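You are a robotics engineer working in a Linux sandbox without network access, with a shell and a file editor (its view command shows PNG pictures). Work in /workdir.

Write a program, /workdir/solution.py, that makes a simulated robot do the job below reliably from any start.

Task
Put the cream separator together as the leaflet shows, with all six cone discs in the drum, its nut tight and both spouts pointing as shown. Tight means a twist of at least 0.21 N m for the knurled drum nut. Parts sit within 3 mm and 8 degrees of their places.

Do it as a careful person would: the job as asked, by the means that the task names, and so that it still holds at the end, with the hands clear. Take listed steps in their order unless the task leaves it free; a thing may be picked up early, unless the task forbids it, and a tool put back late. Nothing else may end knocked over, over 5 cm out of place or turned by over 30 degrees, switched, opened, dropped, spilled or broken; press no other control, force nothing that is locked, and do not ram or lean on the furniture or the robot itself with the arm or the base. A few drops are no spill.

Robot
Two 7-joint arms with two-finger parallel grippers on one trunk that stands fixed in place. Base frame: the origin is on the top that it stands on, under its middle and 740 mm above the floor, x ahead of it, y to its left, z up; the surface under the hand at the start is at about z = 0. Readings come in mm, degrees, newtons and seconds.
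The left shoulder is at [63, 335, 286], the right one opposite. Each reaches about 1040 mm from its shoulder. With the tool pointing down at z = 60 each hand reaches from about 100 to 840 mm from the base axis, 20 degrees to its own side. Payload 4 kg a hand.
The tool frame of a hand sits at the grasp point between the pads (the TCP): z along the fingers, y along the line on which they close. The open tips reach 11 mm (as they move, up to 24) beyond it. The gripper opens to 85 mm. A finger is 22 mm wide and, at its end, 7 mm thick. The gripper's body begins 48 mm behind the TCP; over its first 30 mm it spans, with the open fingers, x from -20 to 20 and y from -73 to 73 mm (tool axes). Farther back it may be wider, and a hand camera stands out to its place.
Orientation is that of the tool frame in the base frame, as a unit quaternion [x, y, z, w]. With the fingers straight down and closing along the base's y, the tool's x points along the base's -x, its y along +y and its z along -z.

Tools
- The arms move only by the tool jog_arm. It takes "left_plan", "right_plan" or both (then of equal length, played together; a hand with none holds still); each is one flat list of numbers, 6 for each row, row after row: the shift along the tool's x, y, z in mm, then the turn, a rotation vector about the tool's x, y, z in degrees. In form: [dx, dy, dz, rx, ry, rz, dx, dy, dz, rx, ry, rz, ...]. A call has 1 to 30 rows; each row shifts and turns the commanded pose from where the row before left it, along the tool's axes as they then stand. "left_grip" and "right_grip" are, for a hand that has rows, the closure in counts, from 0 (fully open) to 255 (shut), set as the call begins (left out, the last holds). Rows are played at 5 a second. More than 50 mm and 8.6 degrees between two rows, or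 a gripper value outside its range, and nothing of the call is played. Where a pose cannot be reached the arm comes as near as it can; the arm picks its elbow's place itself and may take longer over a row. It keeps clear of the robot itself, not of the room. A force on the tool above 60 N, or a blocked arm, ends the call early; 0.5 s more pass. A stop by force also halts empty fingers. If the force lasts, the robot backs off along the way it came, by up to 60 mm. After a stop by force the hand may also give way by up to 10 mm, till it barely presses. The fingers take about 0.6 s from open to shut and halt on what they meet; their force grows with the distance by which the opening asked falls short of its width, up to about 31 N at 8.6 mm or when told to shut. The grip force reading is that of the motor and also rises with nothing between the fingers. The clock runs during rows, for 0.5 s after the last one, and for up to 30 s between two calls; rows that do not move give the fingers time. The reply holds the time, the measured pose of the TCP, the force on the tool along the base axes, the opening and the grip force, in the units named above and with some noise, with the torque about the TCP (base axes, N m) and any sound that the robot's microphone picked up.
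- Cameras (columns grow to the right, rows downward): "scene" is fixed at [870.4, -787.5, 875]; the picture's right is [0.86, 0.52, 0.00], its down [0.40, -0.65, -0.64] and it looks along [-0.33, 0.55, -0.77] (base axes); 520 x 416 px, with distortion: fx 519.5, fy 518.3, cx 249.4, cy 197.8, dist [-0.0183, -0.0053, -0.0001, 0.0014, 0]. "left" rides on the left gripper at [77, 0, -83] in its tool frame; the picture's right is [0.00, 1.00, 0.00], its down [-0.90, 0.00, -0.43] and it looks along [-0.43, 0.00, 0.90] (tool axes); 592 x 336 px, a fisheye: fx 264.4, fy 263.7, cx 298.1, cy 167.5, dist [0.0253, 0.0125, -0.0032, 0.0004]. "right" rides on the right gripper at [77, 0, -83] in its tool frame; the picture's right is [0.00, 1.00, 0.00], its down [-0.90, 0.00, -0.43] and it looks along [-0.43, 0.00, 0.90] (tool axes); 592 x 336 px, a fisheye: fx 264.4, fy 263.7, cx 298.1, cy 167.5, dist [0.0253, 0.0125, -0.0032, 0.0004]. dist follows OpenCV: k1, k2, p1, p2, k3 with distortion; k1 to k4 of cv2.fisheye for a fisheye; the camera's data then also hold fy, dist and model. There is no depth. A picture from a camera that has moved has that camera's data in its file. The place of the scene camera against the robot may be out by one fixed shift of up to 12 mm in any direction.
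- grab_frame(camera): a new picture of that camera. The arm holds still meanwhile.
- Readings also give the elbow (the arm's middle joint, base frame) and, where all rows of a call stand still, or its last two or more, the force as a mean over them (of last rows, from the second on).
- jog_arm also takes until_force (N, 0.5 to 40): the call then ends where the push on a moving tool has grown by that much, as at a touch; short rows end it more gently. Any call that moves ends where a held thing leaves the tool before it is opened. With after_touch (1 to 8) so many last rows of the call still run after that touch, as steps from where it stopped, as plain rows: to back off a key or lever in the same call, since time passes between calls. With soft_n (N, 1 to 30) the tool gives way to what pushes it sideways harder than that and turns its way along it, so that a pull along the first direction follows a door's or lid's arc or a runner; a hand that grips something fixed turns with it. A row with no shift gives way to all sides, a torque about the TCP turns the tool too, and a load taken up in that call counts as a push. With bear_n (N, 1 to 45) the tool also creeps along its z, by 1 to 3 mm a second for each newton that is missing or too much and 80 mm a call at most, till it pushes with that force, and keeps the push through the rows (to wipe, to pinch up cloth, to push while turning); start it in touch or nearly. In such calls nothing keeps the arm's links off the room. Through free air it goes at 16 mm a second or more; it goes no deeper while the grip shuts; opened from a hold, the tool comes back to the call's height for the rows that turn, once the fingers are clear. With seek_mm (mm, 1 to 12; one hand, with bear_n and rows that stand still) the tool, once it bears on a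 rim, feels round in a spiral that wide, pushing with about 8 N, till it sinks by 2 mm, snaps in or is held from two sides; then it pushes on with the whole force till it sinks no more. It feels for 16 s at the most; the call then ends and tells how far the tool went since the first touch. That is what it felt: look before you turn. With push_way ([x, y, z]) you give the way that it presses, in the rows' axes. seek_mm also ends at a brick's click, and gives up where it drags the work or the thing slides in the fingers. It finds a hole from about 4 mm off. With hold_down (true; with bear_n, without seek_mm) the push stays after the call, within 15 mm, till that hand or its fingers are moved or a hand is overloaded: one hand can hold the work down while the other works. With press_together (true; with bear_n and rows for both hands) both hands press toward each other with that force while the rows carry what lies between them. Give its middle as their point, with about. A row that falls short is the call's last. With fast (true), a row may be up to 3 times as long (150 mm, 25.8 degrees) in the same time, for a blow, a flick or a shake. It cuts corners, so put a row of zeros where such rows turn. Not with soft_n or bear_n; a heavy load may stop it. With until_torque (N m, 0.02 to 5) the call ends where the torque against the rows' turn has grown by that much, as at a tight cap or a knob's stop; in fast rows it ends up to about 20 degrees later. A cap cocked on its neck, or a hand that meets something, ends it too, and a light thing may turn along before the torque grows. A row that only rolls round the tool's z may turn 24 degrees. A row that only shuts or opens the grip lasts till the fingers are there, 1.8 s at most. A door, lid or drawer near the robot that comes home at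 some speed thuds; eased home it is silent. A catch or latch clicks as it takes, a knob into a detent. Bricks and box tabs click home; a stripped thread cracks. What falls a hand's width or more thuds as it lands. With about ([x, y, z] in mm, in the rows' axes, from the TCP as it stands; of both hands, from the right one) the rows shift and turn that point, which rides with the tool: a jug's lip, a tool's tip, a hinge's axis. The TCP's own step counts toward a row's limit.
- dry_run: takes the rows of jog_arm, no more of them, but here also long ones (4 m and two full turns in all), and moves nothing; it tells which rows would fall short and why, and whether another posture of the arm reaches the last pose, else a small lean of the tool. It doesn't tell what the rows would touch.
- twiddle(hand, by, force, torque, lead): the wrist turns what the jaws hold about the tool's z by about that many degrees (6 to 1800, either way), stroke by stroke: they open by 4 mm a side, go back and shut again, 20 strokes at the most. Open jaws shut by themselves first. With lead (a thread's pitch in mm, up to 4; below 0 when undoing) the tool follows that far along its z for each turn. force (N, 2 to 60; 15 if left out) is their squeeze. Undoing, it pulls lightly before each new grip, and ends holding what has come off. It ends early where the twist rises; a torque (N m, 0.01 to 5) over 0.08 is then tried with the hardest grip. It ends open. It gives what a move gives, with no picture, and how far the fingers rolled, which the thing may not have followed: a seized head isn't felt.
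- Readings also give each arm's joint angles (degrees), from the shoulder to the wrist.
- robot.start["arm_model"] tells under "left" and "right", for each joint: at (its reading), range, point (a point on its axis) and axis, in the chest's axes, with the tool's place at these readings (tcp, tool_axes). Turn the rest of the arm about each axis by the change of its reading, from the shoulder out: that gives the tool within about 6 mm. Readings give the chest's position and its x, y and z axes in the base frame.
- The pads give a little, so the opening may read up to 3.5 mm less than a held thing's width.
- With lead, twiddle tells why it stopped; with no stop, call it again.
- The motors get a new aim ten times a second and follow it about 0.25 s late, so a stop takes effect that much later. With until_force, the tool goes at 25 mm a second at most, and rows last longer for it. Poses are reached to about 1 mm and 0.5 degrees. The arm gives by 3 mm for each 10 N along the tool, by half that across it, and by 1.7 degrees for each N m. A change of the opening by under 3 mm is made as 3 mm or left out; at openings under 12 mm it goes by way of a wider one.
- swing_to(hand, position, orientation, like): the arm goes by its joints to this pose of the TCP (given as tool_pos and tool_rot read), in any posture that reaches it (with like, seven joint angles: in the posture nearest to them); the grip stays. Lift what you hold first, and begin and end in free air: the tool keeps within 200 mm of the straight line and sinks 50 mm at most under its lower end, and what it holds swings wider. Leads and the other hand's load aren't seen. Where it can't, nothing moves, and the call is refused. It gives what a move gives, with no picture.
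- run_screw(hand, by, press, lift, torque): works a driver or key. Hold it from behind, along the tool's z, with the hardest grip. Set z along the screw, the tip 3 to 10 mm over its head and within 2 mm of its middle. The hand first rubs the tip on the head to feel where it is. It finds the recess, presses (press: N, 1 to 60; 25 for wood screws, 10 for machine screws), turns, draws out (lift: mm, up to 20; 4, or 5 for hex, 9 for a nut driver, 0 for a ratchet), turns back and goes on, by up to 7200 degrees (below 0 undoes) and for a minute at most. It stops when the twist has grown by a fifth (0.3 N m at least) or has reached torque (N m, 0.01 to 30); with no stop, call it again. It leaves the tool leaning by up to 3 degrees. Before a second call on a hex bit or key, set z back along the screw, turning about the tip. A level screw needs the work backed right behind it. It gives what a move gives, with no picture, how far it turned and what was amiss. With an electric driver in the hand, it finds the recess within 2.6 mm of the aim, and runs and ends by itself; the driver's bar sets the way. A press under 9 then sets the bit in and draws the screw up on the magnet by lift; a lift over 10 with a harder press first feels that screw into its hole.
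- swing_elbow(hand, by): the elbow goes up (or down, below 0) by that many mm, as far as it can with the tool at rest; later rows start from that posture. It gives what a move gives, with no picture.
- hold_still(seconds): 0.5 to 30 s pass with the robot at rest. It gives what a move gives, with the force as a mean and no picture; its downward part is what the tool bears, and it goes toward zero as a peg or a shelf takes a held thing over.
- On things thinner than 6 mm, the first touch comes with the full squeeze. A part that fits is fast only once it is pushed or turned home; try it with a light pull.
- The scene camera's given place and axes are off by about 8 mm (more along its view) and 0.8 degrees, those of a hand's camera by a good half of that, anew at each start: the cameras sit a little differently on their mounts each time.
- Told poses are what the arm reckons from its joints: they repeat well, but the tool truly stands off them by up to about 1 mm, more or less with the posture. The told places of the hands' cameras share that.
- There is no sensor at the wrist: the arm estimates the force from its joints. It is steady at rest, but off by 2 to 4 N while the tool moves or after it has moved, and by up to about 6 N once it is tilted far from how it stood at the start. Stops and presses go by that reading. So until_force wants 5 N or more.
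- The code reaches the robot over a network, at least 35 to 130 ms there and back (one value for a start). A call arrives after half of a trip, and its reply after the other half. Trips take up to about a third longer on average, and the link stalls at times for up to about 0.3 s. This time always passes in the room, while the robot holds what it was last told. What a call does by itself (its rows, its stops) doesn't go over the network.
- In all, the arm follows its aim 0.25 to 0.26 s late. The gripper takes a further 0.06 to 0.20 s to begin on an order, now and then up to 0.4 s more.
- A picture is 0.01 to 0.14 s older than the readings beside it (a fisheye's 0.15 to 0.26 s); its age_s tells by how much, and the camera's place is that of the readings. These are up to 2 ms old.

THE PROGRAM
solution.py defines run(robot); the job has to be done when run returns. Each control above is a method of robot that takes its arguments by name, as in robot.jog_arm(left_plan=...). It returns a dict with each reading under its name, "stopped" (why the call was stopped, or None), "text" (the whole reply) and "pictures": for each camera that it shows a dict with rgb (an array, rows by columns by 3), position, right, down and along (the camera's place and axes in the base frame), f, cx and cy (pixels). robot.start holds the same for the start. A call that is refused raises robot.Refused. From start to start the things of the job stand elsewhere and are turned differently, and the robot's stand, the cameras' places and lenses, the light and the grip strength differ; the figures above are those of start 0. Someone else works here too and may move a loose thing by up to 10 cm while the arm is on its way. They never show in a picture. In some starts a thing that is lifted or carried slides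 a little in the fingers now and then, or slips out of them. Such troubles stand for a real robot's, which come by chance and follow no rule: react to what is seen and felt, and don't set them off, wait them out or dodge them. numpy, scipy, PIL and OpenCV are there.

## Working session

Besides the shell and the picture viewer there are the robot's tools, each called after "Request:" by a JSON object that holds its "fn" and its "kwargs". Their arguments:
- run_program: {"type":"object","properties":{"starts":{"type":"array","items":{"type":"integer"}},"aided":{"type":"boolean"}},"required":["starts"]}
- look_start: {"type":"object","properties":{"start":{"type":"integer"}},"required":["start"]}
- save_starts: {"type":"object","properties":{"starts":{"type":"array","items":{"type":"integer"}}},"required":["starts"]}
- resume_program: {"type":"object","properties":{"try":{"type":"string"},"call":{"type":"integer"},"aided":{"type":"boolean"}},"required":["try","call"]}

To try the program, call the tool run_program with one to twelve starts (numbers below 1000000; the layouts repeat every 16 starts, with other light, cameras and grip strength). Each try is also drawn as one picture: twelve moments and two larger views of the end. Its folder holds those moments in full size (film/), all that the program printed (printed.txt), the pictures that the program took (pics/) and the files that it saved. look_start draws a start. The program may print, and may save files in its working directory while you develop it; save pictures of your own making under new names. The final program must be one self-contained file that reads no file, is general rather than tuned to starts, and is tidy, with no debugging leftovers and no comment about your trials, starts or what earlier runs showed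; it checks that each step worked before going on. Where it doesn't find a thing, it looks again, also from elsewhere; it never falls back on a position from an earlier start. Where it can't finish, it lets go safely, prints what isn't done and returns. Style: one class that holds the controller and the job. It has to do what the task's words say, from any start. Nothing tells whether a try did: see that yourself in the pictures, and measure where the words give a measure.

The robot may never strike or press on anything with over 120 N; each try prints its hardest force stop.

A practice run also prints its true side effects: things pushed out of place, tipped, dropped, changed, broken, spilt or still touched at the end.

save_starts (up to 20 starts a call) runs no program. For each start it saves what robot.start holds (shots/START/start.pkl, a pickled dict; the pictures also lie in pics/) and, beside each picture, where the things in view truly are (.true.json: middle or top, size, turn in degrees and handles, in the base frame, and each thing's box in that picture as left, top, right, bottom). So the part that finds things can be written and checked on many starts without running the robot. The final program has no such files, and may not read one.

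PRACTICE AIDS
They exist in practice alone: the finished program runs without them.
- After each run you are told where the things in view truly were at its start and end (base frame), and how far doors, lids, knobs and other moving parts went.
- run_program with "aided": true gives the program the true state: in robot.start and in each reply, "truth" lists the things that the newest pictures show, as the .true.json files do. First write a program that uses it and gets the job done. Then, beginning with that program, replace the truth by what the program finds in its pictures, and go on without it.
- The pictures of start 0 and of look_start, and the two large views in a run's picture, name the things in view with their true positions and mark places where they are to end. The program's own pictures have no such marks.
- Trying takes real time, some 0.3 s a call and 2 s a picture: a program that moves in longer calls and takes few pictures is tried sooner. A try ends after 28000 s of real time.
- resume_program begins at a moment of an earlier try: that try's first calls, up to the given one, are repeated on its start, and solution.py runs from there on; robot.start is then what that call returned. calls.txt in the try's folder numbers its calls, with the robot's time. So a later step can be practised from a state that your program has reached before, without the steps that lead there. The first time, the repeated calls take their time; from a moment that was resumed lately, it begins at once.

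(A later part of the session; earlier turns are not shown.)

```bash
cd /workdir/dev; cat p5_job.py
```

```text
# ---------------------------------------------------------------------------------- the job

def step_of(kind, seat, entry, width, tips, yaw=None, leans=(0, 8, -8, 16, -16), drop=0):
    """One step of the leaflet.

    seat: the part's height on the stand. entry: how far above that it meets what guides it.
    width, tips: the width that the fingers grip, and the height of their tips on the part.
    yaw: its turn against the stand, if that matters. drop: how far above its seat it is let go.
    """
    return SimpleNamespace(kind=kind, seat=shift(0, 0, seat) @ turn(Z * (yaw or 0)), entry=entry,
                           width=width, tips=tips, round=yaw is None, leans=leans, drop=drop,
                           way=-Z)


SLIGHT, STRONG = (0, 5, -5, 10, -10), (0, 8, -8, 16, -16, 24, -24)
LEAFLET = [
    SimpleNamespace(kind='crank', seat=shift(50, 0, 74.4) @ turn(Y * 90), entry=32, width=7.9,
                    round=False, drop=0, way=-X),
    step_of('drum bottom', 111.7, 12, 16, 57, leans=STRONG),
    step_of('sealing ring', 127.7, 68, 56, -8, leans=(0,), drop=9.5),
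    *(step_of('cone disc', 132 + 4.55 * k, 63 - 4.55 * k, 48, -3, leans=(0,), drop=max(5 - 4 * k, 1.5))
      for k in range(6)),
    step_of('drum hood', 131.7, 63, 58.2, 10),
    step_of('drum nut', 181, 14, 28.2, 2, leans=(0, 11, -11, 22, -22, 33, -33)),
    step_of('skim milk spout', 99.6, 95, 79.4, 62.5, yaw=230, leans=SLIGHT),
    step_of('cream spout', 161.6, 33, 79.4, 36.5, yaw=310, leans=SLIGHT),
    step_of('float chamber', 197.6, 6, 79.4, 36.5, leans=SLIGHT),
    step_of('float', 209.3, 31, 11.4, 15, leans=STRONG),
    step_of('milk tank', 233.6, 6, 5.5, 60, leans=(0,)),
    step_of('tap', 245.3, 18, 21.6, 77, leans=STRONG),
]
LOOSE_PARTS = ('skim milk spout', 'cream spout', 'milk tank', 'float chamber', 'crank', 'float',
               'drum hood', 'drum bottom', 'drum nut')
TOURS = [[*(('left', 610, y, 0) for y in (80, 250, 420)),
          *(('right', 610, y, 0) for y in (-600, -430, -260, -90))],
         [('right', 500, -200, -90), ('right', 500, -330, 90), ('right', 500, -520, 90),
          ('left', 500, 150, 90), ('left', 500, 330, -90)]]
UNFOLDED = {'left': ((560, 220, 330), [13, 33, 0, 60, 0, 87, 13]),
            'right': ((520, -400, 330), [-5, 28, 6, 68, -4, 84, 8])}
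SURE, CLEAR = 0.46, 0.6
NUT_PITCH, NUT_STROKE, NUT_TORQUE = 1.5, 260, 0.3


def grasps(step):
    """The ways to hold a part: the tool's pose in the part's frame, and how awkward each is."""
    behind = shift(0, 0, -tip_reach(step.width))
    if step.kind == 'crank':
        lying = shift(0, 0, 20.9) @ turn(Z * 180) @ turn(X * 90)
        for lean in (28, 22, 34):
            corner = shift(-23.5, 0, -5) @ pointing_down(0) @ turn(-Y * lean) @ shift(-11, 0, 0)
            yield lying @ corner @ behind, abs(lean - 28)
        return
    spacing = {'sealing ring': 30, 'drum nut': 5}.get(step.kind, 15)
    for lean in step.leans:
        aside = np.sign(lean) * min(abs(lean) / 3, 4)
        tips = step.tips + (11 - abs(aside)) * np.sin(np.radians(abs(lean)))
        grasp = shift(0, 0, tips) @ pointing_down(0) @ turn(Y * lean) @ shift(aside, 0, 0) @ behind
        holds = [grasp]
        if step.kind == 'milk tank':
            holds = [turn(-X * side * 6.3, (0, side * 69.4, tips)) @ shift(0, side * 69.4, 0) @ grasp
                     for side in (-1, 1)]
        for hold in holds:
            for spin in range(15, 375, spacing):
                yield turn(Z * spin) @ hold, abs(lean)


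class Assembler:
    """Drives both arms and puts the separator together."""

    def __init__(self, robot):
        self.robot, self.state = robot, robot.start
        self.mount = dict.fromkeys(HANDS, MOUNT)
        self.hand = 'left'
        self.stand = None
        self.things = []
        self.fitted = []
        self.load = None
        self.last_seen = {}

    # ------------------------------------------------------------------ what is known

    def tool(self, hand=None):
        hand = hand or self.hand
        pose = shift(self.state[f'{hand}_tool_pos'])
        pose[:3, :3] = Rotation.from_quat(self.state[f'{hand}_tool_rot']).as_matrix()
        return pose

    def opening(self):
        return self.state[f'{self.hand}_opening']

    def holds(self, step):
        return max(step.width - 5, 1.2) < self.opening() < step.width + 2.5

    def known(self, kind):
        return next((thing for thing in self.things if thing.kind == kind), None)

    def remember(self, kind, pose):
        self.things.append(SimpleNamespace(kind=kind, pose=pose))

    def forget(self, thing):
        self.things = [other for other in self.things if other is not thing]
        self.last_seen[thing.kind] = thing.pose[:3, 3]

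    def machine(self):
        """The stand and the parts that are on it, as bodies."""
        if self.stand is None:
            return []
        return [(SHAPES['stand'], self.stand),
                *((SHAPES[step.kind], self.stand @ step.seat) for step in self.fitted)]

    def bodies(self, but=None, without=()):
        return self.machine() + [(SHAPES[thing.kind], thing.pose) for thing in self.things
                                 if thing is not but and thing.kind not in without]

    def ground(self):
        """The height map of the flat tops that a part can stand on."""
        tops = [(SHAPES[thing.kind], thing.pose) for thing in self.things if thing.kind in BOARDS]
        tops += [(shape[:1], pose) for shape, pose in self.machine()[:1]]
        return cv2.morphologyEx(height_map(tops, 0), cv2.MORPH_CLOSE, np.ones((3, 3)))

    # ------------------------------------------------------------------ moving

    def play(self, rows, opening=None, **options):
        """Plays the rows; tells whether they ran to their end."""
        if opening is not None:
            options[f'{self.hand}_grip'] = int(np.clip(round((85.3 - opening) / 0.3345), 0, 255))
        for first in range(0, len(rows), 30):
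            options[f'{self.hand}_plan'] = np.ravel(rows[first:first + 30]).tolist()
            self.state = self.robot.jog_arm(**options)
            if self.state['stopped'] or any(words in self.state['text'] for words in FELL_SHORT):
                return False
        return True

    def move(self, *goals, step=45, rest=0, **options):
        poses = [self.tool()]
        for goal in goals:
            poses += straight_way(self.hand, poses[-1], goal, step)
        return self.play(rows_along(poses) + [np.zeros(6)] * rest, **options)

    def settle(self, goal):
        for _ in range(2):
            change = inverse(self.tool()) @ goal
            if np.linalg.norm(change[:3, 3]) < 0.7 and np.linalg.norm(rotation_vector(change)) < 0.6:
                break
            self.move(goal, step=20, rest=1)

    def push(self, goal, way, force):
        """Goes toward the goal till something resists; tells how far it stays short."""
        self.move(goal, step=5, until_force=force)
        return (goal - self.tool())[:3, 3] @ way

    def bear_down(self, force, rows, **options):
        return self.play(rows, bear_n=force, push_way=(-Z @ self.tool()[:3, :3]).tolist(), **options)

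    def grip(self, opening):
        self.play([np.zeros(6)], opening)

    def travel(self, goal, opening=None):
        """Takes the tool and its load to the goal, over everything on the way."""
        points = hand_points(self.opening())
        if opening is not None:
            points = np.vstack([points, hand_points(opening)])
        if self.load:
            points = np.vstack([points, apply(self.load.held, skin_of(SHAPES[self.load.kind])[::5])])
        start = self.tool()
        heights = height_map(self.bodies(), 16)
        way = [start, *straight_way(self.hand, start, goal, 44)]
        needed = np.array([pose[2, 3] + 22 - headroom(heights, pose, points) for pose in way])
        needed = np.maximum(needed, np.maximum(np.r_[needed[1:], 0], np.r_[0, needed[:-1]]))
        needed = np.maximum(needed, [pose[2, 3] for pose in way])
        levels = np.minimum(np.maximum.accumulate(needed), np.maximum.accumulate(needed[::-1])[::-1])
        way = [raised(pose, level - pose[2, 3]) for pose, level in zip(way, levels)]
        way = way[int(levels[0] < start[2, 3] + 1):] + [goal] * int(levels[-1] > goal[2, 3] + 0.01)
        if not self.move(*way, step=49, rest=1, opening=opening):
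            raise RuntimeError(f'the {self.hand} arm was stopped on its way')

    def park(self):
        if SIDE[self.hand] * self.tool()[1, 3] < 400 or self.tool()[2, 3] < 280:
            self.travel(shift(470, SIDE[self.hand] * 450, 300) @ pointing_down(0))

    def use(self, hand):
        """Makes this the working hand, with the other one out of its way."""
        if hand != self.hand:
            self.park()
            self.hand = hand

    def unfold(self):
        """Brings both arms into the elbow-up posture that all plans assume."""
        for hand, (position, joints) in UNFOLDED.items():
            orientation = Rotation.from_matrix(pointing_down(0)[:3, :3]).as_quat().tolist()
            self.state = self.robot.swing_to(hand=hand, position=list(position),
                                             orientation=orientation, like=joints)

    # ------------------------------------------------------------------ seeing

    def look(self):
        picture = self.robot.grab_frame(camera=self.hand)['pictures'][self.hand]
        tool = told_pose(picture) @ inverse(MOUNT)
        tool[:3, 3] = self.tool()[:3, 3]
        view = make_view(picture, tool @ self.mount[self.hand], tool, self.opening())
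        view.hand = self.hand
        return view

    def view_from(self, hand, tool):
        """A view from about this pose: higher or nearer where the things or the reach ask for it."""
        self.use(hand)
        heights, points = height_map(self.bodies(), 20), hand_points(85)
        for _ in range(30):
            tool = raised(tool, max(25 - headroom(heights, tool, points), 0))
            if slack(hand, tool) > 3:
                self.travel(tool, 85.3)
                break
            toward = SHOULDER[hand] + 480 * heading(outward(hand, tool[:3, 3])) - tool[:3, 3]
            tool = shift(10 * unit(toward * (1, 1, 0))) @ tool
        return self.look()

    def tour(self, stations):
        return [self.view_from(hand, shift(x, y, 300) @ pointing_down(yaw)) for hand, x, y, yaw in stations]

    def sightings(self, views, layer, kind):
        """Where the views may show a thing, with the scores, the likeliest first."""
        free = np.ones(MAP_SIZE, bool)
        if kind not in FIXTURES:
            taken = height_map(self.bodies(without=['leaflet']), 6)
            free = cv2.morphologyEx(taken, cv2.MORPH_CLOSE, np.ones((9, 9))) <= 12
            free &= height_map([(SHAPES['leaflet'], self.known('leaflet').pose)], 14) == 0
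        free[:60] = False
        ground, others, fits = self.ground(), self.bodies(without=BOARDS), []
        for guess in candidates(layer, SHAPES[kind], attitudes(kind), free):
            guesses = [guess] if kind in FIXTURES else other_attitudes(views, kind, guess, others)
            fits.append(best_fit(views, kind, guesses, ground, others))
            if fits[-1][1] > CLEAR:
                break
        return sorted(fits, key=lambda fit: -fit[1])

    def look_closer(self, kind, guess, thing=None):
        """Fits a thing to two views from low over the place where it seems to be."""
        place = guess[:3, 3] * (1, 1, 0) + 150 * Z
        hand = max(HANDS, key=lambda hand: min(slack(hand, shift(place) @ pointing_down(0)), 10)
                   + SIDE[hand] * (place[1] - self.stand[1, 3]) / 100)
        views = [self.view_from(hand, shift(place) @ pointing_down(outward(hand, place) + turned))
                 for turned in (-45, 45)]
        others = self.bodies(thing, BOARDS)
        guesses = [guess, *other_attitudes(views, kind, guess, others)]
        return best_fit(views, kind, guesses, self.ground(), others)

    def spot(self, views, layer, kind):
        """The pose of a thing if the views show it; doubtful sightings get a closer look."""
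        for pose, score in self.sightings(views, layer, kind):
            if 0.3 < score < 0.55 and kind not in FIXTURES:
                pose, score = self.look_closer(kind, pose)
            if score > SURE:
                return pose
        return None

    def search(self, kind):
        """Looks for a thing: first about where it was last, then all over, then from elsewhere."""
        tours = TOURS
        if kind in self.last_seen:
            y = self.last_seen[kind][1]
            tours = [sorted(TOURS[0], key=lambda station: abs(station[2] - y))[:2], *TOURS]
        for stations in tours:
            views = self.tour(stations)
            pose = self.spot(views, layers_of(views), kind)
            if pose is not None:
                return pose
        raise LookupError(f'the {kind} is nowhere to be seen')

    def calibrate_camera(self):
        """Views the stand at three turns of the wrist, which tells how the camera is mounted."""
        middle = outward(self.hand, self.stand[:3, 3])
        place = self.stand[:3, 3] - 25 * heading(middle) + 195 * Z
        views = []
        for turned in (-120, 0, 120):
            self.travel(shift(place) @ pointing_down(middle + turned))
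            views.append(self.look())
        guess = nudged(views, SHAPES['stand'], self.stand, (), grid((10, 1), (10, 1), (0, 1)))
        self.mount[self.hand], self.stand, score = calibrate(views, guess, self.mount[self.hand])
        return score

    def survey(self):
        """Finds the stand, calibrates both hand cameras on it, then finds all the rest."""
        views = self.tour(TOURS[0])
        for hand in HANDS:
            self.mount[hand] = mount_from_pads([view for view in views if view.hand == hand])
        for view in views:
            view.pose = view.tool @ self.mount[view.hand]
        self.stand = self.spot(views, layers_of(views), 'stand')
        if self.stand is None:
            self.stand = self.search('stand')
        for hand in HANDS:
            self.use(hand)
            self.calibrate_camera()
        for view in views:
            view.pose = view.tool @ self.mount[view.hand]
        layer = layers_of(views)
        for kind in FIXTURES[1:] + LOOSE_PARTS:
            pose = self.spot(views, layer, kind)
            if pose is None:
                pose = self.search(kind)
            for name, offset in [('rack', shift(0, 0, 0)), *ON_RACK] if kind == 'full rack' else [(kind, np.eye(4))]:
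                self.remember(name, pose @ offset)

    def locate(self, step, thing):
        """Measures a part from close by; tells how far it is from where it was thought to be."""
        views, shape, others = [self.look()], SHAPES[thing.kind], self.bodies(thing, BOARDS)
        turns = np.outer([0] if step.round else range(-12, 13, 3), Z)
        guess = nudged(views, shape, thing.pose, others, grid((12, 1), (12, 1), (0, 1)), turns)
< truncated lines 310-329 >
... key=lambda fit: fit[1])
        if score < 0.3:
            raise RuntimeError('the stand is not where it was')
        self.stand = pose
        return score

    def sight_load(self, view, step):
        """Measures how the part sits between the fingers, and tells how well it shows."""
        shape, others = SHAPES[step.kind], self.bodies(without=BOARDS)
        pads = view.tool @ shift(0, 0, tip_reach(step.width) - 5)
        spread = (2, 1, 1, 1, 3, 1)
        before = view.tool @ self.load.held
        pose, score = refine([view], shape, before, spread, others, (4, 2, 2), pads)
        if score < 0.45:
            guess = nudged([view], shape, before, others, grid((14, 1), (0, 1), (14, 1)) @ pads[:3, :3].T,
                           np.outer(range(-24, 25, 4), pads[:3, 1]))
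            pose, score = max((pose, score), refine([view], shape, guess, spread, others, (3, 2, 2), pads),
                              key=lambda fit: fit[1])
        if score < 0.28:
            raise RuntimeError(f'the {step.kind} does not show between the fingers')
        self.load.held = inverse(view.tool) @ pose
        return score

    # ------------------------------------------------------------------ picking up

    def way_in(self, step):
        return self.stand[:3, :3] @ step.way

    def seat_for(self, step, held, yaw, before=0):
        """The tool's pose that puts a part held like this on its seat, or so far before it."""
        tool = self.stand @ step.seat @ inverse(held)
        if step.round:
            tool = turn(Z * (yaw - bearing(tool[:3, 0])), self.stand[:3, 3]) @ tool
        return shift(-self.way_in(step) * before) @ tool

    def yaw_at_stand(self, hand, step, held, heights):
        """The wrist's yaw that suits a part held like this best at the stand, and its merit."""
        middle, points, options = outward(hand, self.stand[:3, 3]), hand_points(step.width), []
        for turned in range(-135, 136, 15) if step.round else [0]:
            poses = [self.seat_for(step, held, middle + turned, before) for before in (0, step.entry + 22)]
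            spare = min(min(slack(hand, pose), headroom(heights, pose, points), 10) for pose in poses)
            options.append((spare - abs(turned) / 60 if spare >= 0 else -100, middle + turned))
        return max(options)

    def plan(self, step, thing):
        """The hand, the grasp and the fingers' opening that suit a part best."""
        posts = [(SHAPES[other.kind], other.pose) for other in self.things if other.kind in POSTS
                 and np.linalg.norm((other.pose - thing.pose)[:2, 3]) > 10]
        around = self.bodies(thing, POSTS) + posts
        maps = [height_map(around, margin) for margin in (2, 6, 12)]
        beside_stand = height_map(around[len(self.machine()):], 6)
        up = own_up(thing.pose)
        top = (apply(thing.pose, skin_of(SHAPES[thing.kind])) @ up).max()
        best, at_stand = None, {}
        for hand, play in itertools.product(HANDS, (18, 9)):
            wide = min(step.width + play, 85.3)
            points = np.vstack([hand_points(wide), hand_points(step.width)])
            for grasp, awkward in grasps(step):
                tool = thing.pose @ grasp
                if slack(hand, tool) < 0:
                    continue
                above = shift(up * (top + 22 - (apply(tool, points) @ up).min())) @ tool
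                ease = min(min(slack(hand, pose), headroom(maps[0], np.eye(4), arm_points(hand, pose)) / 2)
                           for pose in (tool, above))
                room = sum(min(headroom(heights, tool, points), headroom(heights, above, points)) > 0.5
                           for heights in maps)
                if ease < 0 or not room:
                    continue
                key = (hand, (grasp[2] if step.round else grasp).round(3).tobytes())
                if key not in at_stand:
                    at_stand[key] = self.yaw_at_stand(hand, step, inverse(grasp), beside_stand)
                twist = abs(wrap(bearing(tool[:3, 0]) - outward(hand, tool[:3, 3])))
                merit = (at_stand[key][0] + min(ease, 10) + 8 * room + play / 2 - 0.7 * awkward
                         - twist / 40 + 0.5 * (hand == self.hand))
                if merit > (best.merit if best else -np.inf):
                    best = SimpleNamespace(merit=merit, hand=hand, grasp=grasp, wide=wide,
                                           above=inverse(thing.pose) @ above)
        return best

    def approach(self, step):
        """Brings a hand over the part and measures it; gives the part and the plan for it."""
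        if not self.known(step.kind):
            self.remember(step.kind, self.search(step.kind))
        thing = self.known(step.kind)
        for _ in range(3):
            plan = self.plan(step, thing)
            if plan is None:
                self.accept(thing, *self.look_closer(thing.kind, thing.pose, thing))
                continue
            self.use(plan.hand)
            self.travel(thing.pose @ plan.above, plan.wide)
            if self.locate(step, thing) < 5:
                return thing, plan
        raise RuntimeError(f'no hand can take the {step.kind} as it lies')

    def pick(self, step):
        thing, plan = self.approach(step)
        tool, above = thing.pose @ plan.grasp, thing.pose @ plan.above
        self.move(above, step=20)
        if self.push(tool, -own_up(thing.pose), 10) > 4:
            self.move(above, step=20)
            raise RuntimeError(f'the fingers met something over the {step.kind}')
        self.settle(tool)
        if step.kind == 'sealing ring':
            self.pinch_lightly(55.6)
        else:
            self.grip(0)
        if not self.holds(step):
            self.grip(plan.wide)
            self.move(above, step=20)
            raise RuntimeError(f'the fingers did not close on the {step.kind}')
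        self.forget(thing)
        self.load = SimpleNamespace(kind=step.kind, held=inverse(self.tool()) @ thing.pose,
                                    source=thing.pose)
        if step.kind == 'sealing ring':
            self.lift_ring(step)
        if not self.move(raised(self.tool(), 32), step=16) or not self.holds(step):
            raise RuntimeError(f'the {step.kind} did not come up')

    def pinch_lightly(self, opening):
        """Closes on soft rubber again and again, till the motor only just feels it."""
        for _ in range(14):
            forces = []
            for _ in range(3):
                self.grip(opening)
                forces.append(self.state[f'{self.hand}_finger_force'])
            if 0.25 < np.mean(forces) < 0.8:
                return
            opening += 0.33 * np.sign(np.mean(forces) - 0.5)
            self.grip(opening + 5)

    def lift_ring(self, step):
        """Lifts the ring a little; if it has slid down the pads, it is put back for a new grip."""
        low, shape = self.tool(), SHAPES[step.kind]
        self.move(raised(low, 16))
        view, others = self.look(), self.bodies(without=BOARDS)
        wanted = view.tool @ self.load.held
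        guess = nudged([view], shape, raised(wanted, -8), others, grid((3, 1), (3, 1), (9, 1)))
        pose, score = refine([view], shape, guess, (2, 2, 2, 2, 2, 0.1), others, (3, 2, 2))
        sunk = (wanted - pose)[2, 3]
        if score > 0.35 and sunk < 3.5 and tilt_of(pose) < 8:
            return
        self.move(raised(low, np.clip(sunk + 4, 0, 16)), step=8, rest=1)
        self.remember(step.kind, self.load.source)
        self.let_go(step)
        self.move(raised(low, 35))
        raise RuntimeError('the sealing ring slid in the fingers')

    # ------------------------------------------------------------------ putting on

    def line_up(self, step):
        """Brings the load just before its guide; gives the tool's pose with the load seated."""
        beside_stand = height_map(self.bodies()[len(self.machine()):], 4)
        merit, yaw = self.yaw_at_stand(self.hand, step, self.load.held, beside_stand)
        if merit < -50:
            self.set_down(step)
            raise RuntimeError(f'the {step.kind} needs another grip')

        def ready():
            return self.seat_for(step, self.load.held, yaw, step.entry + 7)

        if np.abs(ready() - self.tool()).max() > 6:
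            self.travel(shift(-self.way_in(step) * 8) @ ready())
        for _ in range(4):
            before, view = ready(), self.look()
            self.sight_load(view, step)
            self.sight_machine(view, [(SHAPES[step.kind], view.tool @ self.load.held)])
            self.settle(ready())
            if gap([KNUCKLE], before, ready()) < 2.5:
                break
        return self.seat_for(step, self.load.held, yaw)

    def put_on(self, step):
        """Lines the load up and slides it home, again if it catches."""
        way = self.way_in(step)
        for attempt in range(6):
            seated = self.line_up(step)
            goal = shift(-way * (step.drop or -1.5)) @ seated
            short = self.push(goal, way, 5 if step.kind == 'crank' else 7)
            if not self.holds(step):
                raise RuntimeError(f'the {step.kind} left the fingers')
            if step.kind == 'drum bottom' and 7 < short < 14:
                short = self.find_socket(goal)
            if short < (11.5 if step.kind == 'drum nut' else 4):
                return seated
            self.move(shift(-way * (step.entry + 7)) @ seated, step=10, rest=1)
        raise RuntimeError(f'the {step.kind} does not go home')

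    def find_socket(self, goal):
        """Turns the drum bottom on the spindle till its square socket drops over it."""
        axis, start = self.stand[:3, 3], self.tool()
        sense = max((1, -1), key=lambda s: slack(self.hand, turn(Z * s * 90, axis) @ start))
        for _ in range(10):
            tool = self.tool()
            self.bear_down(5, rows_along([turn(Z * sense * 2 * k, axis) @ tool for k in range(6)]))
            if (self.tool() - goal)[2, 3] < 8:
                break
        return self.push(raised(self.tool(), (goal - self.tool())[2, 3]), -Z, 7)

    def screw_nut(self, step):
        """Takes the nut squarely, runs it down in long strokes and tightens it to the torque."""
        height = (self.tool() @ self.load.held - self.stand @ step.seat)[2, 3]
        self.let_go(step)
        square = next(grasps(step))[0]

        def hold(hand, before):
            yaw = outward(hand, self.stand[:3, 3]) + NUT_STROKE / 2
            return self.seat_for(step, inverse(square), yaw, before)

        if tilt_of(self.tool()) < 177:
            self.move(raised(self.tool(), 35))
            self.use(max(HANDS, key=lambda hand: slack(hand, hold(hand, 45))))
            self.travel(hold(self.hand, 45), step.width + 12)
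            self.sight_machine(self.look(), [(SHAPES[step.kind], raised(self.stand @ step.seat, height))])
        self.move(hold(self.hand, height), step=12, rest=1)
        self.settle(hold(self.hand, height))
        for _ in range(int(height / NUT_PITCH * 360 / NUT_STROKE)):
            self.grip(0)
            if not self.bear_down(4, rolls(NUT_STROKE), until_torque=NUT_TORQUE):
                break
            self.grip(step.width + 12)
            self.play(rolls(-NUT_STROKE))
        self.grip(step.width + 12)
        middle = outward(self.hand, self.stand[:3, 3])
        self.play(rolls(wrap(bearing(self.tool()[:3, 0]) - middle) - 40))
        for _ in range(5):
            self.state = self.robot.twiddle(hand=self.hand, by=540, lead=NUT_PITCH, torque=NUT_TORQUE)
            if 'rose to the torque' in (self.state['stopped'] or ''):
                return
        raise RuntimeError('the drum nut does not come tight')

    def set_down(self, step):
        """Stands the load on a free patch of the table that both hands reach, and lets go."""
        shape, held = SHAPES[step.kind], self.load.held
        rest = attitudes(step.kind)[0][0]
        radius = np.hypot(*apply(rest, skin_of(shape))[:, :2].T).max()
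        taken, heights = height_map(self.bodies(), radius + 8), height_map(self.bodies(), 8)
        points = hand_points(min(step.width + 12, 85.3))
        places = grid((180, 15), (520, 15), (0, 1)) + (520, -100, 0)
        places = places[taken[cells_of(places)] == 0]
        for place in sorted(places, key=lambda p: np.linalg.norm(p - self.stand[:3, 3] + 60 * X)):
            tools = [shift(place) @ turn(Z * yaw) @ rest @ inverse(held) for yaw in range(0, 360, 20)]
            tool = max(tools, key=lambda t: min(slack(self.hand, t), slack(self.hand, raised(t, 60)), 10)
                       - 20 * (headroom(heights, t, points) < -1))
            if min(slack(self.hand, tool), headroom(heights, tool, points) + 1) >= 0:
                self.travel(raised(tool, 20))
                self.push(raised(tool, -2), -Z, 6)
                self.let_go(step)
                self.remember(step.kind, tool @ held)
                self.move(raised(self.tool(), 40))
                return
        raise LookupError(f'there is no room to put the {step.kind} down')

    def let_go(self, step):
        self.grip(min(step.width + 12, 85.3))
        self.load = None

    def check(self, step):
        """Looks whether the part sits in its place; if it sits askew, it will be taken again."""
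        view, shape = self.look(), SHAPES[step.kind]
        self.sight_machine(view, [(shape, self.stand @ step.seat)])
        seat = self.stand @ step.seat
        pose, score = refine([view], shape, seat, (1, 1, 2, 2, 2, 4), self.machine(), (4, 3, 2), seat)
        return inverse(seat) @ pose, score

    # ------------------------------------------------------------------ the steps

    def fit(self, step):
        if not self.load:
            self.pick(step)
        self.put_on(step)
        if step.kind == 'drum nut':
            self.screw_nut(step)
        self.let_go(step)
        if step.kind == 'crank':
            self.move(self.tool() @ shift(0, 0, -45), step=15, rest=1)
        else:
            self.move(raised(self.tool(), 45), rest=1)
        self.check(step)
        self.fitted.append(step)

    def recover(self, step):
        """After a mishap: notes a lost load and frees the fingers."""
        if self.load and not self.holds(step):
            self.last_seen[step.kind] = self.tool()[:3, 3]
            self.let_go(step)

    def run(self):
        self.unfold()
        self.survey()
        self.assemble()

    def assemble(self):
        for step in LEAFLET[len(self.fitted):]:
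            for _ in range(12 if step.kind == 'sealing ring' else 6):
                try:
                    self.fit(step)
                    break
                except RuntimeError as trouble:
                    print(f'Trying again: {trouble}.')
                    self.recover(step)
            else:
                raise LookupError(f'the {step.kind} could not be fitted')
        for self.hand in HANDS:
            self.park()
```

```bash
cd /workdir/dev; sed -n 305,335p p5_job.py; cat p1_geom.py p2_shapes.py
```

```text
    def locate(self, step, thing):
        """Measures a part from close by; tells how far it is from where it was thought to be."""
        views, shape, others = [self.look()], SHAPES[thing.kind], self.bodies(thing, BOARDS)
        turns = np.outer([0] if step.round else range(-12, 13, 3), Z)
        guess = nudged(views, shape, thing.pose, others, grid((12, 1), (12, 1), (0, 1)), turns)
        before = thing.pose
        self.accept(thing, *best_fit(views, thing.kind, [guess], self.ground(), others))
        return gap(shape, before, thing.pose)

    def accept(self, thing, pose, score):
        if score < SURE:
            self.forget(thing)
            raise RuntimeError(f'the {thing.kind} is no longer where it was')
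        thing.pose = pose

    def sight_machine(self, view, others):
        """Measures the stand, which is loose, and tells how well it shows."""
        whole = merged((shape, inverse(self.stand) @ pose) for shape, pose in self.machine())
        spread = (1, 1, 0.3, 0.02, 0.02, 0.5)
        pose, score = refine([view], whole, self.stand, spread, others, (3, 2))
        if score < 0.42:
            guess = nudged([view], whole, self.stand, others, grid((16, 1), (16, 1), (0, 1)),
                           np.outer(range(-9, 10, 3), Z))
            pose, score = max((pose, score), refine([view], whole, guess, spread, others, (3, 2, 2)),
                              key=lambda fit: fit[1])
        if score < 0.3:
            raise RuntimeError('the stand is not where it was')
        self.stand = pose
        return score

    def sight_load(self, view, step):
"""Assembles the cream separator from its loose parts, in the leaflet's order.

Every part is described as a few solids. The hand cameras find a part by matching the outline
of those solids to the edges in their pictures: on the table, in the hand and in its place.
Lengths are in mm, angles in degrees, poses are 4 x 4 matrices in the base frame.
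"""
import functools
import itertools
from types import SimpleNamespace

import cv2
import numpy as np
from scipy.spatial.transform import Rotation

X, Y, Z = np.eye(3)


# ---------------------------------------------------------------------------------- geometry

def unit(v):
    return v / (np.linalg.norm(v, axis=-1, keepdims=True) + 1e-12)


def wrap(angle):
    return (angle + 180) % 360 - 180


def heading(angle):
    return np.array([np.cos(np.radians(angle)), np.sin(np.radians(angle)), 0.0])


def bearing(v):
    return np.degrees(np.arctan2(v[1], v[0]))


def angle_between(a, b):
    return np.degrees(np.arctan2(np.linalg.norm(np.cross(a, b)), np.dot(a, b)))


def shift(*offset):
    pose = np.eye(4)
    pose[:3, 3] = np.ravel(offset)
    return pose


def turn(vector, about=(0, 0, 0)):
    """The turn by a rotation vector about a point."""
    pose = np.eye(4)
    pose[:3, :3] = Rotation.from_rotvec(np.array(vector, float), degrees=True).as_matrix()
    pose[:3, 3] = about - pose[:3, :3] @ about
    return pose


def rotation_vector(pose):
    return Rotation.from_matrix(pose[:3, :3]).as_rotvec(degrees=True)


def swing(a, b):
    """The rotation vector of the shortest turn that takes direction a to direction b."""
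    normal = np.cross(a, b)
    if np.linalg.norm(normal) < 1e-9:
        normal = np.cross(a, X if abs(a[0]) < 0.9 else Y)
    return unit(normal) * angle_between(a, b)


def inverse(pose):
    return np.linalg.inv(pose)


def apply(pose, points):
    return np.asarray(points, float) @ pose[:3, :3].T + pose[:3, 3]


def tilt_of(pose):
    return angle_between(pose[:3, 2], Z)


def grid(*ranges):
    """All offsets within these (extent, step) ranges along x, y and z."""
    axes = [np.arange(-(extent // step), extent // step + 1) * step for extent, step in ranges]
    return np.stack(np.meshgrid(*axes), -1).reshape(-1, 3).astype(float)


def pointing_down(yaw):
    """The tool's attitude with the fingers down and the camera on the side of that bearing."""
    return turn(Z * yaw) @ turn(X * 180)


# ---------------------------------------------------------------------------------- solids

def solid(paint, profile, core=(0, 0), at=(0, 0, 0), axis=Z):
    """A closed profile of (radius, height) points, swept round an axis or round a rectangle."""
    profile, core = np.array(profile, float), np.array(core, float)
    pose = shift(at) @ turn(swing(Z, unit(np.array(axis, float))))
    radius = profile[:, 0].max()
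    per_quarter = int(np.clip(radius / 2, 2, 16))
    spine, outward = [], []
    for quarter in range(4):
        corner, after = (core * np.sign(heading(90 * q + 45)[:2]) for q in (quarter, quarter + 1))
        straight = int(np.ceil(np.linalg.norm(after - corner) / 4))
        for k in range(per_quarter):
            spine.append(corner)
            outward.append(heading(90 * (quarter + k / per_quarter)))
        for k in range(straight + bool(straight)):
            spine.append(corner + (after - corner) * k / straight)
            outward.append(heading(90 * (quarter + 1)))
    spine, outward = np.pad(spine, ((0, 0), (0, 1))), np.array(outward)

    def sweep(radius_height):
        r, z = np.array(radius_height).T[:, :, None, None]
        return r * outward + z * Z

    sides = np.roll(profile, -1, axis=0) - profile
    normals = unit(sides)[:, ::-1] * (1, -1)
    before = np.roll(normals, 1, axis=0)
    sharp = ((normals * before).sum(1) < 0.9) & (profile[:, 0] > 0)
    skin = [(start + side * (k + 0.5) / n, normal)
            for start, side, normal in zip(profile, sides, normals)
            for n in [int(np.ceil(np.linalg.norm(side) / 3.5))] for k in range(n)
            if start[0] + abs(side[0]) > 0]
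    skin_points, skin_normals = np.array(skin).transpose(1, 0, 2)

    lid = grid((core[0], 3), (core[1], 3), (0, 1)) + Z * profile[:, 1].max()
    cloud = (spine + sweep(skin_points)).reshape(-1, 3)
    low = profile[:, 1].min() - 1
    section = np.zeros((int(4 * (np.ptp(profile[:, 1]) + 2)) + 1, int(4 * radius) + 6), np.uint8)
    cv2.fillPoly(section, [np.round((profile - (0, low)) * 4).astype(np.int32)], 1)
    section = cv2.erode(section, np.ones((5, 5), np.uint8), borderType=cv2.BORDER_REPLICATE)
    return SimpleNamespace(
        paint=paint, pose=pose, profile=profile, core=core, low=low, section=section.astype(bool),
        middle=apply(pose, Z * (low + 1 + np.ptp(profile[:, 1]) / 2)),
        size=np.hypot(radius + np.hypot(*core), np.ptp(profile[:, 1]) / 2),
        creases=spine + sweep(profile[sharp]), along=np.cross(Z, outward),
        faces=np.array([sweep(before[sharp]), sweep(normals[sharp])]),
        evenly=np.arange(len(spine)) % np.clip(radius // profile[sharp, :1], 1, 4) == 0,
        skin=spine + sweep(skin_points), normals=sweep(skin_normals),
        uphill=sweep(skin_normals[:, ::-1] * (-1, 1)),
        cloud=np.vstack([cloud, (spine + sweep(profile)).reshape(-1, 3), lid[:len(lid) * core.any()]]))


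def rod(paint, radius, low, high, **where):
    return solid(paint, [(0, low), (radius, low), (radius, high), (0, high)], **where)


def block(paint, half_x, half_y, low, high, rounding=0.8, **where):
    return rod(paint, rounding, low, high, core=(half_x - rounding, half_y - rounding), **where)


def inside(piece, points):
    """Which points, in the solid's own frame, lie within it."""
    across = np.maximum(np.abs(points[..., :2]) - piece.core, 0)
    rows = np.clip((points[..., 2] - piece.low) * 4 + 0.5, 0, len(piece.section) - 1)
    columns = np.minimum(np.hypot(across[..., 0], across[..., 1]) * 4 + 0.5,
                         piece.section.shape[1] - 1)
    return piece.section[rows.astype(int), columns.astype(int)]


def hidden(points, eye, bodies):
    """Which points lie behind one of the bodies, each a shape and its pose, seen from the eye."""
    covered = np.zeros(len(points), bool)
    rays = unit(eye - points)
    for shape, pose in bodies:
        for piece in shape:
            offset = apply(pose, piece.middle) - points
            abreast = (offset * rays).sum(1)
            half_chord = np.sqrt(np.maximum(piece.size ** 2 - (offset ** 2).sum(1) + abreast ** 2, 0))
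            near = np.flatnonzero((half_chord > 0) & (abreast + half_chord > 1) & ~covered)
            if len(near):
                steps = np.linspace(np.maximum(abreast - half_chord, 1)[near],
                                    (abreast + half_chord)[near], int(piece.size) + 8).T
                march = points[near, None] + steps[..., None] * rays[near, None]
                covered[near] = inside(piece, apply(inverse(pose @ piece.pose), march)).any(1)
    return covered


def outline(shape, pose, eye, others=()):
    """Points and directions of the creases and silhouettes that the eye sees of a shape."""
    points, directions = [], []
    for piece in shape:
        frame = pose @ piece.pose
        local = apply(inverse(frame), eye)
        sight = local - piece.creases
        facing = ((sight * piece.faces).sum(3) > 0).any(0) & piece.evenly
        found = [piece.creases[facing]]
        along = [np.broadcast_to(piece.along, piece.creases.shape)[facing]]
        side = ((local - piece.skin) * piece.normals).sum(2)
        ring, k = np.nonzero(side * np.roll(side, -1, axis=1) < 0)
        after = (k + 1) % side.shape[1]
        share = (side[ring, k] / (side[ring, k] - side[ring, after]))[:, None]
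        found.append(piece.skin[ring, k] * (1 - share) + piece.skin[ring, after] * share)
        along.append(piece.uphill[ring, k])
        points.append(apply(frame, np.vstack(found)))
        directions.append(np.vstack(along) @ frame[:3, :3].T)
    points, directions = np.vstack(points), np.vstack(directions)
    seen = ~hidden(points, eye, [(shape, pose), *others])
    return points[seen], directions[seen]


def merged(bodies):
    """Several bodies as one shape."""
    return [SimpleNamespace(**{**vars(piece), 'pose': pose @ piece.pose, 'middle': apply(pose, piece.middle)})
            for shape, pose in bodies for piece in shape]


def skin_of(shape):
    return np.vstack([apply(piece.pose, piece.cloud) for piece in shape])


def gap(shape, pose, other):
    """The farthest that a point of a shape lies apart between two poses."""
    points = skin_of(shape)[::20]
    return np.linalg.norm(apply(pose, points) - apply(other, points), axis=1).max()


def raised(pose, height):
    return shift(Z * height) @ pose


def surface(piece, pose, count):
    """About so many points on a solid's surface, with their normals."""
    frame = pose @ piece.pose
    points, normals = piece.skin.reshape(-1, 3), piece.normals.reshape(-1, 3)
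    chosen = np.random.default_rng(0).permutation(len(points))[:count]
    return apply(frame, points[chosen]), normals[chosen] @ frame[:3, :3].T


# ---------------------------------------------------------------------------------- the parts

def cup(paint, height, floor=()):
    """The wall that both spouts and the float chamber share: a skirt below and a lip on top."""
    return solid(paint, [(40.3, 0), (43.7, 0), (43.7, height - 6), (39.7, height - 6),
                         (39.7, height - 1), (39.2, height - 0.4), (36.2, height - 0.4),
                         (36.2, height - 10), (40.3, height - 10), *floor])


def pipe(paint, height):
    return rod(paint, 7.9, 0, 59.5, at=(42, 0, height), axis=(1, 0, -0.18))


SHAPES = {
    'stand': [block('red', 59.5, 74.8, 2.5, 10, rounding=24),
              solid('red', [(0, 10), (44.7, 10), (35.5, 22), (33.5, 28), (32.5, 38), (32.5, 93.6),
                            (46, 93.6), (46, 99.6), (39.6, 99.6), (39.6, 104.4), (37.5, 106.5),
                            (0, 106.5)]),
              rod('pale', 9.1, 106.5, 111.7), block('pale', 3.8, 3.8, 111.7, 123.3),
              rod('red', 16, 28, 50, at=(0, 0, 74.4), axis=X),
              block('pale', 4.3, 4.3, 50, 81.8, at=(0, 0, 74.4), axis=X)],
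    'crank': [block('red', 10.5, 10.5, 0, 24.7, rounding=1.3),
              block('red', 25.6, 6.8, 17, 24.8, at=(36.2, 0, 0)),
              solid('black', [(0, 24.8), (6.6, 24.8), (10.7, 31.5), (10.7, 63.8), (6.7, 69),
                              (0, 69)], at=(54, 0, 0))],
    'drum bottom': [solid('pale', [(0, 0), (15, 0), (15, 8), (29, 8), (29, 16), (11, 18),
                                   (11, 31.5), (8, 31.5), (8, 79.7), (6, 83), (0, 83)])],
    'sealing ring': [solid('black', [(24, 0), (29, 0), (29, 4), (24, 4)])],
    'cone disc': [solid('pale', [(22, 0), (24, 0), (24, 1.8), (12.6, 16), (8.6, 16), (8.6, 13.5),
                                  (11, 13.5)])],
    'drum hood': [solid('pale', [(26, 0), (29.1, 0), (29.1, 28.8), (15.6, 45.3), (15.6, 49.2),
                                  (8.6, 49.2), (8.6, 45), (12, 45), (26, 27)])],
    'drum nut': [solid('yellow', [(8.3, 0), (14.1, 0), (14.1, 12), (8.3, 12)])],
    'skim milk spout': [cup('blue', 68), pipe('blue', 43.6)],
    'cream spout': [cup('yellow', 42, [(40.3, 14), (17.9, 27), (17.9, 25), (40.3, 12)]),
                    pipe('yellow', 20)],
    'float chamber': [cup('pale', 42, [(40.3, 11.7), (26.9, 11.7), (26.9, 16.7), (23, 16.7),
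                                        (23, 11.7), (0, 11.7), (0, 9), (40.3, 9)])],
    'float': [solid('red', [(0, 0), (19, 0), (22, 2.6), (22, 10.8), (5.7, 12.4), (5.7, 27),
                            (4.5, 28), (0, 28)])],
    'milk tank': [solid('pale', [(40.3, 0), (43.6, 0), (43.6, 8.6), (66.5, 43.5), (70.3, 53),
                                  (74, 85), (70.6, 85), (67.2, 54), (63.5, 44.5), (42.1, 11.7),
                                  (0, 11.7), (0, 9), (40.3, 9)]),
                  solid('pale', [(5.8, 11.7), (10, 11.7), (10, 29), (5.8, 29)])],
    'tap': [solid('black', [(0, 74.7), (7, 74.7), (10.8, 77.7), (10.8, 90.8), (8.8, 92.8),
                            (0, 92.8)]),
            rod('pale', 4.7, 0, 74.7)],
    'plinth': [rod('wood', 26.2, -12, 0)],
    'holder': [rod('wood', 14.2, 0, 22)],
    'peg': [solid('wood', [(0, -11), (14, -11), (14, 0), (7.5, 0), (7.5, 23), (0, 23)])],
    'rack': [block('wood', 160, 125, 0, 10, rounding=12)],
    'tray': [block('wood', 165, 155, 0, 10, rounding=12)],
    'leaflet': [block('pale', 160, 210, -1, 0, at=(-93, 0, 131), axis=(131, 0, 93))],
}
ON_RACK = [*((kind, shift(-40, 0, 22)) for kind in ('plinth', 'sealing ring')),
           *((kind, shift(-120, 85, 10)) for kind in ('holder', 'tap')),
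           *((kind, shift(x, y, 21)) for x in (40, 120) for y in (85, 0, -85)
             for kind in ('peg', 'cone disc'))]
SHAPES['full rack'] = SHAPES['rack'] + merged((SHAPES[kind], pose) for kind, pose in ON_RACK)
BOARDS, POSTS = ('rack', 'tray'), ('plinth', 'holder', 'peg')
FIXTURES = ('stand', 'full rack', 'tray', 'leaflet')


def tip_reach(opening):
    """How far the fingertips stand beyond the tool's centre point at this opening."""
    return np.sqrt(57.15 ** 2 - (opening / 2 - 5) ** 2) - 32.5


PAD = block('black', 11, 3.35, -36.4, 0, rounding=0.3)
KNUCKLE = block('black', 20, 18, -70, -27)


def fingers(tool, opening, piece=PAD):
    """Both pads, or both knuckles, as bodies."""
    aside = opening / 2 + piece.core[1] + piece.profile[1, 0] + (0.3 if piece is PAD else 2)
    return [([piece], tool @ shift(0, side * aside, tip_reach(opening))) for side in (-1, 1)]
```

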